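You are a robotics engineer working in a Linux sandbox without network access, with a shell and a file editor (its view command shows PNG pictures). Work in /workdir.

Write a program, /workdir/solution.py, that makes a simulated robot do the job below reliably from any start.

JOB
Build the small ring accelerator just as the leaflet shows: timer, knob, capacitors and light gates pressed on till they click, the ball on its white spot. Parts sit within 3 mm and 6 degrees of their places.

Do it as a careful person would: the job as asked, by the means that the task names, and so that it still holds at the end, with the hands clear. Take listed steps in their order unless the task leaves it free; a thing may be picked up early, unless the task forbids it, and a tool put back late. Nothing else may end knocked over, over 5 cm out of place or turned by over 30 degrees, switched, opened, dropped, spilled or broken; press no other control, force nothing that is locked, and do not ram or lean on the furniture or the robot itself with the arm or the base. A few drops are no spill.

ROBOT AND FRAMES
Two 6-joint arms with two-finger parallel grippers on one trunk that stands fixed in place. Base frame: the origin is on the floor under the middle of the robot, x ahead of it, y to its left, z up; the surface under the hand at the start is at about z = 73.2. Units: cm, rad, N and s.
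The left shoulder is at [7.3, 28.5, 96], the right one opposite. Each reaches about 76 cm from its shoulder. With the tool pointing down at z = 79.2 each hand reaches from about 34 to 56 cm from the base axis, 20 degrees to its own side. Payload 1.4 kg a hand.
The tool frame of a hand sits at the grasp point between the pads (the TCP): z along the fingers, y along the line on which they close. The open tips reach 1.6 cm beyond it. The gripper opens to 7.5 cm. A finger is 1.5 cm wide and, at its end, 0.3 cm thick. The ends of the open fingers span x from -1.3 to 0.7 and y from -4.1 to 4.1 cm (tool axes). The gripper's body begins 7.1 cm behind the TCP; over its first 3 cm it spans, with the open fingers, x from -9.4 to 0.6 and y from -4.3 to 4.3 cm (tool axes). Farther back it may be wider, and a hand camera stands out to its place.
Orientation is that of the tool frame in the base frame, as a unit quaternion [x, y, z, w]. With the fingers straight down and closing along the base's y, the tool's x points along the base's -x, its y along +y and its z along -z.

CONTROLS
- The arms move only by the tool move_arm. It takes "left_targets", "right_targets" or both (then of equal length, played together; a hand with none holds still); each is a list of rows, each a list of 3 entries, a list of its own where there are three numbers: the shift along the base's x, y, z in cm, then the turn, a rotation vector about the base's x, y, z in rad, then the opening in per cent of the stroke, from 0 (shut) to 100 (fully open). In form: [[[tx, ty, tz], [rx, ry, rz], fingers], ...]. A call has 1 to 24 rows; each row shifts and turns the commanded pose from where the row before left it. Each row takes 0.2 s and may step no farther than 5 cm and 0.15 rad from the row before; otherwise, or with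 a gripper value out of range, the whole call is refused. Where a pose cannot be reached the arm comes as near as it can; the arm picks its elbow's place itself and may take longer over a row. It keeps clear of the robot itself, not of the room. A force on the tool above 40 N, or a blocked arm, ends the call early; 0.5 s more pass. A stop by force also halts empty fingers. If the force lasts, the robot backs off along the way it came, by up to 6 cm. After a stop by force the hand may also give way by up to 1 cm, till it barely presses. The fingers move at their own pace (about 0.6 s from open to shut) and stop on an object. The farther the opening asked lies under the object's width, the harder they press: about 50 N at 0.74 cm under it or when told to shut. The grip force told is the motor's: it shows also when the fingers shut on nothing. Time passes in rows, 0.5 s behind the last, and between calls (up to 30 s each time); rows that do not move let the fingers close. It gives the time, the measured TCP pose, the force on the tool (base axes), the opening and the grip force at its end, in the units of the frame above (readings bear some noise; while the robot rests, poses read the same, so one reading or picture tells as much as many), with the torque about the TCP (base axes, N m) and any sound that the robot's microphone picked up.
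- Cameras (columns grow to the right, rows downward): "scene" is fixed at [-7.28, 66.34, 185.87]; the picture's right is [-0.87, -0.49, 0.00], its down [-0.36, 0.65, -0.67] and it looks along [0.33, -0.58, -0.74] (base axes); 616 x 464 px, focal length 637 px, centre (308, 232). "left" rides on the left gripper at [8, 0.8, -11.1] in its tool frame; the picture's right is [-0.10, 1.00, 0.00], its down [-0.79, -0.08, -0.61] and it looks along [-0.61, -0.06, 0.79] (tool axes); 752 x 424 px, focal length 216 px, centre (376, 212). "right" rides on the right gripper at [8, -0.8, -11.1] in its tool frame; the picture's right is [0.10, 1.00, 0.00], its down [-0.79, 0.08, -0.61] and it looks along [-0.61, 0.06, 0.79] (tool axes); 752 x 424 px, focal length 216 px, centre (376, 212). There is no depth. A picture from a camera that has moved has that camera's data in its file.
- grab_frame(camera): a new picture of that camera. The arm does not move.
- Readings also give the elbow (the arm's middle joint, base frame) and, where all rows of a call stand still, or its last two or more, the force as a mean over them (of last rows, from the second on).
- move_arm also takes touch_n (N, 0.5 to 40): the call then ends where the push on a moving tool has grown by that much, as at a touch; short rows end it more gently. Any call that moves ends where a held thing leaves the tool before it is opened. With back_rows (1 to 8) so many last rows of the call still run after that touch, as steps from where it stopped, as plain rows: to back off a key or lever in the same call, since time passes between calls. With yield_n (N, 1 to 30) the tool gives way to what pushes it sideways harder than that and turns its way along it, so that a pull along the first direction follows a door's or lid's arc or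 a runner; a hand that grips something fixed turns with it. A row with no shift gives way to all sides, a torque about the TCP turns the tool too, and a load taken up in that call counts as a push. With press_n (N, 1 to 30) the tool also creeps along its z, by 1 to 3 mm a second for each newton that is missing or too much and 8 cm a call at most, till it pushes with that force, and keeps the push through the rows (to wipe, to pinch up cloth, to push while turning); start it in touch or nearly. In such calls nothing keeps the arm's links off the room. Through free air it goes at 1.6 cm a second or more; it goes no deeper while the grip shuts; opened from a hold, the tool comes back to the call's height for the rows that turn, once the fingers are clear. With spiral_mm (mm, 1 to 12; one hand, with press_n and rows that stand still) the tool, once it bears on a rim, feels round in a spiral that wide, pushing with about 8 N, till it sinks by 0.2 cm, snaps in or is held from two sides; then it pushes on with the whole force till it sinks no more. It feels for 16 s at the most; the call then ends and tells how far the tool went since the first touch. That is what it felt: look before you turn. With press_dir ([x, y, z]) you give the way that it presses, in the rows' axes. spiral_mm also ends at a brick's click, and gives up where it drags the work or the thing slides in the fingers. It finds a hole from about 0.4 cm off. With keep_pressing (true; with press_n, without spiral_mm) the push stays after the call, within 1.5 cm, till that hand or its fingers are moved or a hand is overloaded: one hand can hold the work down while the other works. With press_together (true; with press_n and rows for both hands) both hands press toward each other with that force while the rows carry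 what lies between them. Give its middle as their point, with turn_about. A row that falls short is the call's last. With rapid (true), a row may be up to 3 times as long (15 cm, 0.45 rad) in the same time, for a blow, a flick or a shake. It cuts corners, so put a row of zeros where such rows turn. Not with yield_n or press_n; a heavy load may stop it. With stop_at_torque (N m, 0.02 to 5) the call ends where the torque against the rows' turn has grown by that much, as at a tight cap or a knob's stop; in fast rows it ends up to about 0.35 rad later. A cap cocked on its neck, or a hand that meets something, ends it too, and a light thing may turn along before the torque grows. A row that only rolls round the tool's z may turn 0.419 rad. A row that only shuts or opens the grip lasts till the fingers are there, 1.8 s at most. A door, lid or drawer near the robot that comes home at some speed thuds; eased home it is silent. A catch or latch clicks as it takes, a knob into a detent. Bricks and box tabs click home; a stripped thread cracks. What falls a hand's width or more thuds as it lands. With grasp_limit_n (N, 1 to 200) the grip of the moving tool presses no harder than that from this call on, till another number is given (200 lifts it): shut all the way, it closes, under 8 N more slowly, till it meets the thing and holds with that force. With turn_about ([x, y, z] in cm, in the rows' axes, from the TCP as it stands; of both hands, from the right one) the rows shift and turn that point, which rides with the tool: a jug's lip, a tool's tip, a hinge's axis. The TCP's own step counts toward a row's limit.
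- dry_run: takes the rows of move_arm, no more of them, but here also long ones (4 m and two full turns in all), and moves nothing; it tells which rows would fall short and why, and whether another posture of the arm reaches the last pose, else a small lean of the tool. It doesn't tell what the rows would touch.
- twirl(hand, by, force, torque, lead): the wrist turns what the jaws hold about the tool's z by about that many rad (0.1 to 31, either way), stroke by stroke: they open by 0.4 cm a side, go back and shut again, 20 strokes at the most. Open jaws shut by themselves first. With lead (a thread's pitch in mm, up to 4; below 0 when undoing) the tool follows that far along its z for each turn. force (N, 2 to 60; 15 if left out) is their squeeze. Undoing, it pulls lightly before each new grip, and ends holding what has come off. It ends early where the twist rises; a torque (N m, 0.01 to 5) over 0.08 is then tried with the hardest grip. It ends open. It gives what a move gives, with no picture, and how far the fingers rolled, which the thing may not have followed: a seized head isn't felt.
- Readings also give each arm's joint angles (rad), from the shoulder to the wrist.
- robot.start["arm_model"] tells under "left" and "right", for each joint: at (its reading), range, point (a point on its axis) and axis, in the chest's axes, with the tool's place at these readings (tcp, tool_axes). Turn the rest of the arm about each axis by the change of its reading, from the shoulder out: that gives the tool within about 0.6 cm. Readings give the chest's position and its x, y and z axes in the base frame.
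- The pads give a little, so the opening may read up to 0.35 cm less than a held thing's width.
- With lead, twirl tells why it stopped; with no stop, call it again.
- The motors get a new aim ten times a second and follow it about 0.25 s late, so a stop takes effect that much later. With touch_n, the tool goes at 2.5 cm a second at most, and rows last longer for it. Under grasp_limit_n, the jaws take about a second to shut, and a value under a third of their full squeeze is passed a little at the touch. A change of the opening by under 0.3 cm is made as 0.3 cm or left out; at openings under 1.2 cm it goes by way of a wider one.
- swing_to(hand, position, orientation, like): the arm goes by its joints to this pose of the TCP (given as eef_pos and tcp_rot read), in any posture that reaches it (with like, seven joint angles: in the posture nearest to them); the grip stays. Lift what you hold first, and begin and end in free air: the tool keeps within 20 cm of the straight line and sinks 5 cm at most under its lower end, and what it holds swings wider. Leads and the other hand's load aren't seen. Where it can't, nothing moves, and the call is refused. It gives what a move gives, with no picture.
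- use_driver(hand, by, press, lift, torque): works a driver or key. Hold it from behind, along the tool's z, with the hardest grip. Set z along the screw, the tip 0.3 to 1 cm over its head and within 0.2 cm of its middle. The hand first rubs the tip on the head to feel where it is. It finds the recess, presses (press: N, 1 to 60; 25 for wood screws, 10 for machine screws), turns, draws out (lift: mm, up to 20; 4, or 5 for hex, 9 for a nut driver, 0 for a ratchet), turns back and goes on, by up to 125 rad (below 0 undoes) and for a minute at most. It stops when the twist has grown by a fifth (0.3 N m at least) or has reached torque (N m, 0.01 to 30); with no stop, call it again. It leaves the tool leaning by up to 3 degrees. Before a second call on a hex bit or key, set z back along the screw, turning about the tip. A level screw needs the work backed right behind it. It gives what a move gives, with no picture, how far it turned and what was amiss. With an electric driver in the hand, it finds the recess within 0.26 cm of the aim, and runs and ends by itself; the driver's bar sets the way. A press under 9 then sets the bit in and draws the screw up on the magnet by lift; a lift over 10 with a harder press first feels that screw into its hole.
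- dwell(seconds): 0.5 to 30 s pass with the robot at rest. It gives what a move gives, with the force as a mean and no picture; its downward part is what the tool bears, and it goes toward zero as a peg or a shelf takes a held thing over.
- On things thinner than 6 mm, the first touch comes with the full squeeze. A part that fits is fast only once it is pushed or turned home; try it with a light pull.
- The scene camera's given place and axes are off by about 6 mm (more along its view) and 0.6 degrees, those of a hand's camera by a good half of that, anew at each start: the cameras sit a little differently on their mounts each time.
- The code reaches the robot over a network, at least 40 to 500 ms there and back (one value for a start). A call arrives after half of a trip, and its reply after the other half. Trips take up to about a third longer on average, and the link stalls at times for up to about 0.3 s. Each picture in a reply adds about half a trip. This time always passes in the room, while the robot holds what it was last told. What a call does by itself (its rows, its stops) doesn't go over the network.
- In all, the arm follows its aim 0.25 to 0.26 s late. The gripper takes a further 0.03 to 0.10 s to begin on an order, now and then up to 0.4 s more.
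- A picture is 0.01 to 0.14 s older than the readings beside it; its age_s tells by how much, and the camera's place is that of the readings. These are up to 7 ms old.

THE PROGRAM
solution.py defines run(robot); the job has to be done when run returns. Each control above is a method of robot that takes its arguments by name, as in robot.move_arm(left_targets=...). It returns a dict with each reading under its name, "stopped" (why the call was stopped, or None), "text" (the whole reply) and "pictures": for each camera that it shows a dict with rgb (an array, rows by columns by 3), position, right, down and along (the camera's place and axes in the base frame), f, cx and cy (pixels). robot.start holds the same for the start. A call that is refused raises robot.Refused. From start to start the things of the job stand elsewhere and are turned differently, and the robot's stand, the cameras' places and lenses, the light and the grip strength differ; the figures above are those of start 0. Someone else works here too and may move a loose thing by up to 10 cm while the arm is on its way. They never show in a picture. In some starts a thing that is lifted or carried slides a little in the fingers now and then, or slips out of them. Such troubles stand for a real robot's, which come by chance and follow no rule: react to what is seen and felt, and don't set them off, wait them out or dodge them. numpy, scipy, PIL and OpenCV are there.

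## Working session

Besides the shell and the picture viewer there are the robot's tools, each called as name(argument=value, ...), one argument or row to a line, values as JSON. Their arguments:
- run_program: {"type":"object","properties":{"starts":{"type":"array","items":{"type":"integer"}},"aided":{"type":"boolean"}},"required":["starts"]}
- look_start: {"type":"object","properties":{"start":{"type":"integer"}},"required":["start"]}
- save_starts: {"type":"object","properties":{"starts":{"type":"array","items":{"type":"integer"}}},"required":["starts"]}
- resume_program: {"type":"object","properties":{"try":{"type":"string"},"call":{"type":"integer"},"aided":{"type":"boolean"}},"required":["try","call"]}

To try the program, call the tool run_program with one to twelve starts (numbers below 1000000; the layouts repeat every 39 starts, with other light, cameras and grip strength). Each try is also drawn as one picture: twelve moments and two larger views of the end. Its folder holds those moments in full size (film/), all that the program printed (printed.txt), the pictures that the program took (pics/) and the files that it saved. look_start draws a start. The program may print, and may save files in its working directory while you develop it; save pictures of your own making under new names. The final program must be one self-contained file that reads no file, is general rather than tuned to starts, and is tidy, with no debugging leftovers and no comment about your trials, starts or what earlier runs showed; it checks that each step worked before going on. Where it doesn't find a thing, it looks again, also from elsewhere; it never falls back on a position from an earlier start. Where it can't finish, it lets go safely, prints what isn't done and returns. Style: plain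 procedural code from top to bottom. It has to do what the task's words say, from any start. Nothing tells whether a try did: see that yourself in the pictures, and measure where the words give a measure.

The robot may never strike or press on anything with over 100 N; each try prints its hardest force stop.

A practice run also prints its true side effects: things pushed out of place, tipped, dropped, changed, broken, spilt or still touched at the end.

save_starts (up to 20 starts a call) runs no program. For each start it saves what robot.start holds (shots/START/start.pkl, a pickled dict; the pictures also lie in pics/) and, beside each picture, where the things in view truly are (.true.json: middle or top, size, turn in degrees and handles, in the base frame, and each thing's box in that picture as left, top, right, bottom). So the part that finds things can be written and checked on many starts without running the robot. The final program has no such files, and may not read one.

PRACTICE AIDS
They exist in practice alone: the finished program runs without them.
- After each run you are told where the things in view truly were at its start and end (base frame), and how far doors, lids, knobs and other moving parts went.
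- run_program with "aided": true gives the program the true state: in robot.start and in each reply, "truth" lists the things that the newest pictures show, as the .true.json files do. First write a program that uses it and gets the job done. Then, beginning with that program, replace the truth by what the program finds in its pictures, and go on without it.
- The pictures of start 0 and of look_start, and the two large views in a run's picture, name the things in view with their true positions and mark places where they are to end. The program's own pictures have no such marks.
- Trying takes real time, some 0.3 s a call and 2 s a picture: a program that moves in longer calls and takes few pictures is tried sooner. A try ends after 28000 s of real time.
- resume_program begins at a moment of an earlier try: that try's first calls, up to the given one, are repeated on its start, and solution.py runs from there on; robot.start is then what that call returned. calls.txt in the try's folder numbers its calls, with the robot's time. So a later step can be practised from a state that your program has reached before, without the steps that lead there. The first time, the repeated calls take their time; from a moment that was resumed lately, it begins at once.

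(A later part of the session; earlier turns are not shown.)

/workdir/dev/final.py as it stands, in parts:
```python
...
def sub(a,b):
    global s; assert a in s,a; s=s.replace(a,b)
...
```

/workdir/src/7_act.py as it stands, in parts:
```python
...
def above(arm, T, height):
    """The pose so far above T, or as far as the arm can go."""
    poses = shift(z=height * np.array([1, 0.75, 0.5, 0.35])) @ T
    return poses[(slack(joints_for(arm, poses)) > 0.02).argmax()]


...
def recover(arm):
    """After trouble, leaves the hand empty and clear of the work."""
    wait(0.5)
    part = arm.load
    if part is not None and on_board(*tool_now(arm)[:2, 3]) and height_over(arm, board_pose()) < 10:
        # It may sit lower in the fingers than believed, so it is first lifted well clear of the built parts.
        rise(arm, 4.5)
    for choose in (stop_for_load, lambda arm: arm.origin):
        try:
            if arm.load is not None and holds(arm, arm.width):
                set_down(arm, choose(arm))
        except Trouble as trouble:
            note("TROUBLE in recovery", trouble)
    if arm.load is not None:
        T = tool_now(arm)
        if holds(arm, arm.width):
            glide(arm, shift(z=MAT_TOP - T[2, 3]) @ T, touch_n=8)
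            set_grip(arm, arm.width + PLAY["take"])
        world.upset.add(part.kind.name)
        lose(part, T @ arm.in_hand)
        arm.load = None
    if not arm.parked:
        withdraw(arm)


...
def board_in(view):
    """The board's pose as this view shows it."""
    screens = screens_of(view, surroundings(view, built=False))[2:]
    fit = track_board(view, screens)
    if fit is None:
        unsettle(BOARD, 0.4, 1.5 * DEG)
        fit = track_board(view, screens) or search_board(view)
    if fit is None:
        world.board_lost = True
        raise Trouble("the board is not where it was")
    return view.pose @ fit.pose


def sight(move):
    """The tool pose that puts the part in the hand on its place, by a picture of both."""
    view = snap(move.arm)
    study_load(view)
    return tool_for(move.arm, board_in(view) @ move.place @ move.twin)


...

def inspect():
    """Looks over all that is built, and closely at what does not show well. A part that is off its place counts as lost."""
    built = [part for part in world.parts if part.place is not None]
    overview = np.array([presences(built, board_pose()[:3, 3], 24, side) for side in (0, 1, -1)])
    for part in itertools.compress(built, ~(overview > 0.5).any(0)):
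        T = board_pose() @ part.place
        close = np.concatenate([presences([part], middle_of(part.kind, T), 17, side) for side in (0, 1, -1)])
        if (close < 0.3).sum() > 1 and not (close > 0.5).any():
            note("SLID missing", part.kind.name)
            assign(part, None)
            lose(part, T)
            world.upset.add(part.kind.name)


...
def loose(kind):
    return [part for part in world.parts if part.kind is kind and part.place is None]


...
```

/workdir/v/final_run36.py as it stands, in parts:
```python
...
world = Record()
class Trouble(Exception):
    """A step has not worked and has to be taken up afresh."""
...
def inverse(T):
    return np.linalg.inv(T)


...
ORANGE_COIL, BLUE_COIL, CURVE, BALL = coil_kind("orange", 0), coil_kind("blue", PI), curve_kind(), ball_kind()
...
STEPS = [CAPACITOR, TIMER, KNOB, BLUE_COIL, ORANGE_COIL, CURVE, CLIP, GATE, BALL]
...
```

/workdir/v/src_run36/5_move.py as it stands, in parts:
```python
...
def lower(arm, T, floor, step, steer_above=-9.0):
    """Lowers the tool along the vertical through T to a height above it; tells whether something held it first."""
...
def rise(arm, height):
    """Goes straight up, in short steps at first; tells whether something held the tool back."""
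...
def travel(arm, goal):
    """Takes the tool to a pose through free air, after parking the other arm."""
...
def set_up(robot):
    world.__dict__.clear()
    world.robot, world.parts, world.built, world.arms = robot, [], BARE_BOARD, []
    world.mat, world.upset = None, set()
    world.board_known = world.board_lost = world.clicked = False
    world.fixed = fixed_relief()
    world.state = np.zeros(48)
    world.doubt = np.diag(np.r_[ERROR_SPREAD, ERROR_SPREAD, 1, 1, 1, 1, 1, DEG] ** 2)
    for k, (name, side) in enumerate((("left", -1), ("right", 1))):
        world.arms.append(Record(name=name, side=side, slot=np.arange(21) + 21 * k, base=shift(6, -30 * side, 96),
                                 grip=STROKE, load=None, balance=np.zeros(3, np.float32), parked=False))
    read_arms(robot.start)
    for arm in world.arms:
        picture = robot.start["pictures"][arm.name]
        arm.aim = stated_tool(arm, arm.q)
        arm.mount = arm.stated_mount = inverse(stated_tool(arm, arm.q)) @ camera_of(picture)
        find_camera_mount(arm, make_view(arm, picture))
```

```bash
cd /workdir && cat > dev/e1.py <<'E'
from ed import *
sub('src/5_move.py','world.board_known = world.board_lost = world.clicked = False','world.board_known = world.board_lost = world.disturbed = world.clicked = False')
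sub('src/7_act.py','''        world.board_lost = True
''','''        world.board_lost = world.disturbed = True
''')
sub('src/7_act.py','''        rise(arm, 4.5)
''','''        rise(arm, 4.5)
        world.disturbed = True
''')
sub('src/8_run.py','''            inspect()
''','''            if world.disturbed:
                inspect()
''')
E
cd dev && python e1.py && cd .. && python dev/final.py && cp solution.py v/final_new.py && diff v/final_run36.py v/final_new.py; cat >> solution.py <<'E'


import time
T0, FAKE = time.time(), Record(stuck=0)
_insert, _send, _inspect, _run = insert, send, inspect, run
STEPS[:] = [BLUE_COIL, ORANGE_COIL]
def send(arm, steps, **options):
    if time.time() - T0 > 660: raise SystemError("time cap")
    return _send(arm, steps, **options)
def insert(move):
    if FAKE.stuck:
        return _insert(move)
    FAKE.stuck = 1
    arm, kind = move.arm, move.part.kind
    travel(arm, above(arm, move.end @ move.twin @ inverse(arm.in_hand), kind.engage + 1.55))
    lower(arm, sight(move), kind.engage + 0.4, 0.5)
    raise Trouble("planted")
def inspect():
    print("inspecting")
    _inspect()
    print("inspected; loose:", [len(loose(kind)) for kind in STEPS])
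E
python -m py_compile solution.py
```

```text
undefined set()
unused top {'run'}
2697 lines; over 130: 7 over 140: 0 max 137
1756c1756
<     world.board_known = world.board_lost = world.clicked = False
---
>     world.board_known = world.board_lost = world.disturbed = world.clicked = False
2374a2375,2378
>     if part is not None and on_board(*tool_now(arm)[:2, 3]) and height_over(arm, board_pose()) < 10:
>         # It may sit lower in the fingers than believed, so it is first lifted well clear of the built parts.
>         rise(arm, 4.5)
>         world.disturbed = True
2401c2405
<         world.board_lost = True
---
>         world.board_lost = world.disturbed = True
2517a2522,2549
> def presences(parts, target, distance, side):
>     """How well a look at a target, from one side of the board, shows each built part on its place; nan where it cannot."""
>     matches = np.full(len(parts), np.nan)
>     with suppress(Trouble):
>         if world.board_lost:
>             find_board()
>         view = look_at(target, distance, 0.5 * side * board_pose()[:3, 0] - [0, 0, 1])
>         board = board_in(view)
>         for k, part in enumerate(parts):
>             if shows(view, middle_of(part.kind, board @ part.place)):
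>                 T = inverse(view.pose) @ board @ part.place
>                 matches[k] = likeness(view, part.kind, T, setting(view, part, T, 0.5)[0], 2)[0]
>     return matches
> 
> 
> def inspect():
>     """Looks over all that is built, and closely at what does not show well. A part that is off its place counts as lost."""
>     built = [part for part in world.parts if part.place is not None]
>     overview = np.array([presences(built, board_pose()[:3, 3], 24, side) for side in (0, 1, -1)])
>     for part in itertools.compress(built, ~(overview > 0.5).any(0)):
>         T = board_pose() @ part.place
>         close = np.concatenate([presences([part], middle_of(part.kind, T), 17, side) for side in (0, 1, -1)])
>         if (close < 0.3).sum() > 1 and not (close > 0.5).any():
>             assign(part, None)
>             lose(part, T)
>             world.upset.add(part.kind.name)
> 
> 
2639a2672,2680
> def build_all(kinds):
>     """Builds in what is loose of these kinds, in their order; tells whether all are in."""
>     for kind in kinds:
>         build(kind)
>         if loose(kind):
>             return False
>     return True
> 
> 
2644,2647c2685,2688
<         for kind in STEPS:
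<             build(kind)
<             if loose(kind):
<                 break
---
>         if build_all(STEPS[:-1]):
>             if world.disturbed:
>                 inspect()
>             build_all(STEPS)
```

run_program(
  starts=[3,19],
  aided=true,
)

```text
start 3: the program ran to its end; ended at 209 s after 159 calls; force stops 0; side effects: none; picture: runs/039_start3/film.png
truly, at the start (base frame, cm): ring board middle [39.0, -23.2, 74.7], turned -94.0 degrees; track curve middle [28.8, 8.0, 74.5], turned -1.0 degrees; track curve middle [36.3, 5.5, 74.5], turned -2.0 degrees; track curve middle [44.9, 7.1, 74.5], turned -12.0 degrees; track curve middle [56.5, 7.7, 74.5], turned 177.0 degrees; orange coil stage middle [27.4, -68.0, 75.6], turned 69.0 degrees; blue coil stage middle [32.3, -47.8, 75.6], turned 0.0 degrees; lock clip middle [47.9, 20.3, 74.9], turned 88.0 degrees; lock clip middle [30.0, 21.1, 74.9], turned -5.0 degrees; lock clip middle [25.4, 27.3, 74.7], turned 168.0 degrees; lock clip middle [22.6, -0.1, 74.9], turned 88.0 degrees; lock clip middle [46.1, 26.4, 74.8], turned -148.0 degrees; lock clip middle [64.2, 25.2, 74.7], turned 82.0 degrees; light gate middle [49.9, -60.9, 73.9], turned -69.0 degrees; light gate middle [45.3, -70.6, 73.9], turned 142.0 degrees; film capacitor middle [37.4, -66.9, 74.3], turned 173.0 degrees
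truly, at the end (base frame, cm): ring board middle [39.0, -23.2, 74.7], turned -94.0 degrees; track curve middle [28.8, 8.0, 74.5], turned -1.0 degrees; track curve middle [36.3, 5.5, 74.5], turned -2.0 degrees; track curve middle [44.9, 7.1, 74.5], turned -12.0 degrees; track curve middle [56.5, 7.7, 74.5], turned 177.0 degrees; orange coil stage middle [30.3, -22.6, 76.7], turned -94.0 degrees; blue coil stage middle [47.6, -23.8, 76.7], turned 86.0 degrees; lock clip middle [47.9, 20.3, 74.9], turned 88.0 degrees; lock clip middle [30.0, 21.1, 74.9], turned -5.0 degrees; lock clip middle [25.4, 27.3, 74.7], turned 168.0 degrees; lock clip middle [22.6, -0.1, 74.9], turned 88.0 degrees; lock clip middle [46.1, 26.4, 74.8], turned -148.0 degrees; lock clip middle [64.2, 25.2, 74.7], turned 82.0 degrees; running ball middle [47.6, -53.1, 73.9], turned 107.0 degrees; light gate middle [49.9, -60.9, 73.9], turned -69.0 degrees; light gate middle [45.3, -70.6, 73.9], turned 142.0 degrees
Taking up the blue coil afresh: planted.
inspecting
inspected; loose: [0, 1]
Not built in: timer, capacitor, capacitor, track curve, track curve, track curve, track curve, lock clip, lock clip, lock clip, lock clip, lock clip, lock clip, light gate, light gate, knob, ball

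start 19: the program ran to its end; ended at 283 s after 164 calls; force stops 0; side effects: none; picture: runs/039_start19/film.png
truly, at the start (base frame, cm): ring board middle [33.4, -29.7, 74.7], turned -91.0 degrees; track curve middle [24.2, 1.2, 74.5], turned -170.0 degrees; track curve middle [51.1, 23.2, 74.4], turned 161.0 degrees; track curve middle [38.4, -3.8, 74.5], turned -54.0 degrees; track curve middle [57.6, 5.6, 74.4], turned -173.0 degrees; orange coil stage middle [39.3, -55.8, 75.6], turned -81.0 degrees; blue coil stage middle [24.3, -56.1, 75.6], turned -169.0 degrees; lock clip middle [28.7, 19.4, 74.9], turned 132.0 degrees; lock clip middle [43.1, 6.6, 74.9], turned 67.0 degrees; lock clip middle [19.8, 13.9, 74.9], turned 26.0 degrees; lock clip middle [52.5, -8.3, 74.9], turned -10.0 degrees; lock clip middle [32.6, 6.3, 74.9], turned 38.0 degrees; lock clip middle [31.9, 11.8, 74.9], turned -67.0 degrees; running ball middle [31.8, -64.4, 73.9], turned -140.0 degrees; light gate middle [58.4, -78.1, 73.7], turned 131.0 degrees; light gate middle [50.5, -43.7, 73.9], turned -21.0 degrees
truly, at the end (base frame, cm): ring board middle [33.4, -29.7, 74.7], turned -91.0 degrees; track curve middle [24.2, 1.2, 74.5], turned -170.0 degrees; track curve middle [51.1, 23.2, 74.4], turned 161.0 degrees; track curve middle [38.4, -3.8, 74.5], turned -54.0 degrees; track curve middle [57.6, 5.6, 74.4], turned -173.0 degrees; orange coil stage middle [24.7, -29.5, 76.7], turned -91.0 degrees; blue coil stage middle [42.1, -29.9, 76.7], turned 89.0 degrees; lock clip middle [28.7, 19.4, 74.9], turned 132.0 degrees; lock clip middle [43.1, 6.6, 74.9], turned 67.0 degrees; lock clip middle [19.8, 13.9, 74.9], turned 26.0 degrees; lock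 clip middle [52.5, -8.3, 74.9], turned -10.0 degrees; lock clip middle [32.6, 6.3, 74.9], turned 38.0 degrees; lock clip middle [31.9, 11.8, 74.9], turned -67.0 degrees; running ball middle [31.8, -64.4, 73.9], turned -140.0 degrees; light gate middle [58.4, -78.1, 73.7], turned 131.0 degrees; light gate middle [50.5, -43.7, 73.9], turned -21.0 degrees
Taking up the blue coil afresh: the grasp does not suit the part as it lies.
Taking up the blue coil afresh: planted.
inspecting
inspected; loose: [0, 1]
Taking up the orange coil afresh: the arm has not arrived: stopped in row 5 (right hand): the held thing left the tool; the commanded pose is now the measured one.
Not built in: timer, capacitor, capacitor, track curve, track curve, track curve, track curve, lock clip, lock clip, lock clip, lock clip, lock clip, lock clip, light gate, light gate, knob, ball
```

```bash
cd /workdir && cp v/final_new.py solution.py; cat runs/039_start*/printed.txt
```

```text
Taking up the blue coil afresh: the grasp does not suit the part as it lies.
Taking up the blue coil afresh: planted.
inspecting
inspected; loose: [0, 1]
Taking up the orange coil afresh: the arm has not arrived: stopped in row 5 (right hand): the held thing left the tool; the commanded pose is now the measured one.
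Not built in: timer, capacitor, capacitor, track curve, track curve, track curve, track curve, lock clip, lock clip, lock clip, lock clip, lock clip, lock clip, light gate, light gate, knob, ball
Taking up the blue coil afresh: planted.
inspecting
inspected; loose: [0, 1]
Not built in: timer, capacitor, capacitor, track curve, track curve, track curve, track curve, lock clip, lock clip, lock clip, lock clip, lock clip, lock clip, light gate, light gate, knob, ball
```

```bash
cd /workdir && cmp solution.py v/final_new.py && python -c "import solution; print('imports', callable(solution.run))" && grep -nE "open\(|pickle|FAKE|planted|time\.time|truth|note\(|imwrite|np\.load|start [0-9]" solution.py; head -24 solution.py; tail -32 solution.py
```

```text
imports True
"""Builds the small ring accelerator from its kit.

The hand cameras find the board and the parts by their colours and edges. Pictures of the
board also calibrate each arm. A planner picks grasps, with stops on the mat where a part
has to be turned over or handed to the other arm. Lengths are in cm, angles in rad.
"""
import itertools
from contextlib import suppress
from functools import partial
from types import SimpleNamespace as Record

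import cv2
import numpy as np
from scipy.spatial import ConvexHull
from scipy.spatial.transform import Rotation

PI = np.pi
DEG = PI / 180
MAT_TOP = 73.2
MAT_THICKNESS = 0.2
BOARD_TOP = MAT_TOP + 1.0
STROKE = 7.5

world = Record()
        try:
            step(arm)
        except (Trouble, world.robot.Refused) as trouble:
            print(f"The {arm.name} hand may not be clear: {trouble}.")


def build_all(kinds):
    """Builds in what is loose of these kinds, in their order; tells whether all are in."""
    for kind in kinds:
        build(kind)
        if loose(kind):
            return False
    return True


def run(robot):
    set_up(robot)
    try:
        prepare()
        if build_all(STEPS[:-1]):
            if world.disturbed:
                inspect()
            build_all(STEPS)
    except (Trouble, robot.Refused) as trouble:
        print(f"Stopped: {trouble}.")
    finally:
        finish()
    missing = [part.kind.name for part in world.parts if part.kind.places and part.place is None]
    if missing or not world.parts:
        print("Not built in:", ", ".join(missing) or "all parts")
    else:
        print("The accelerator is built.")
```

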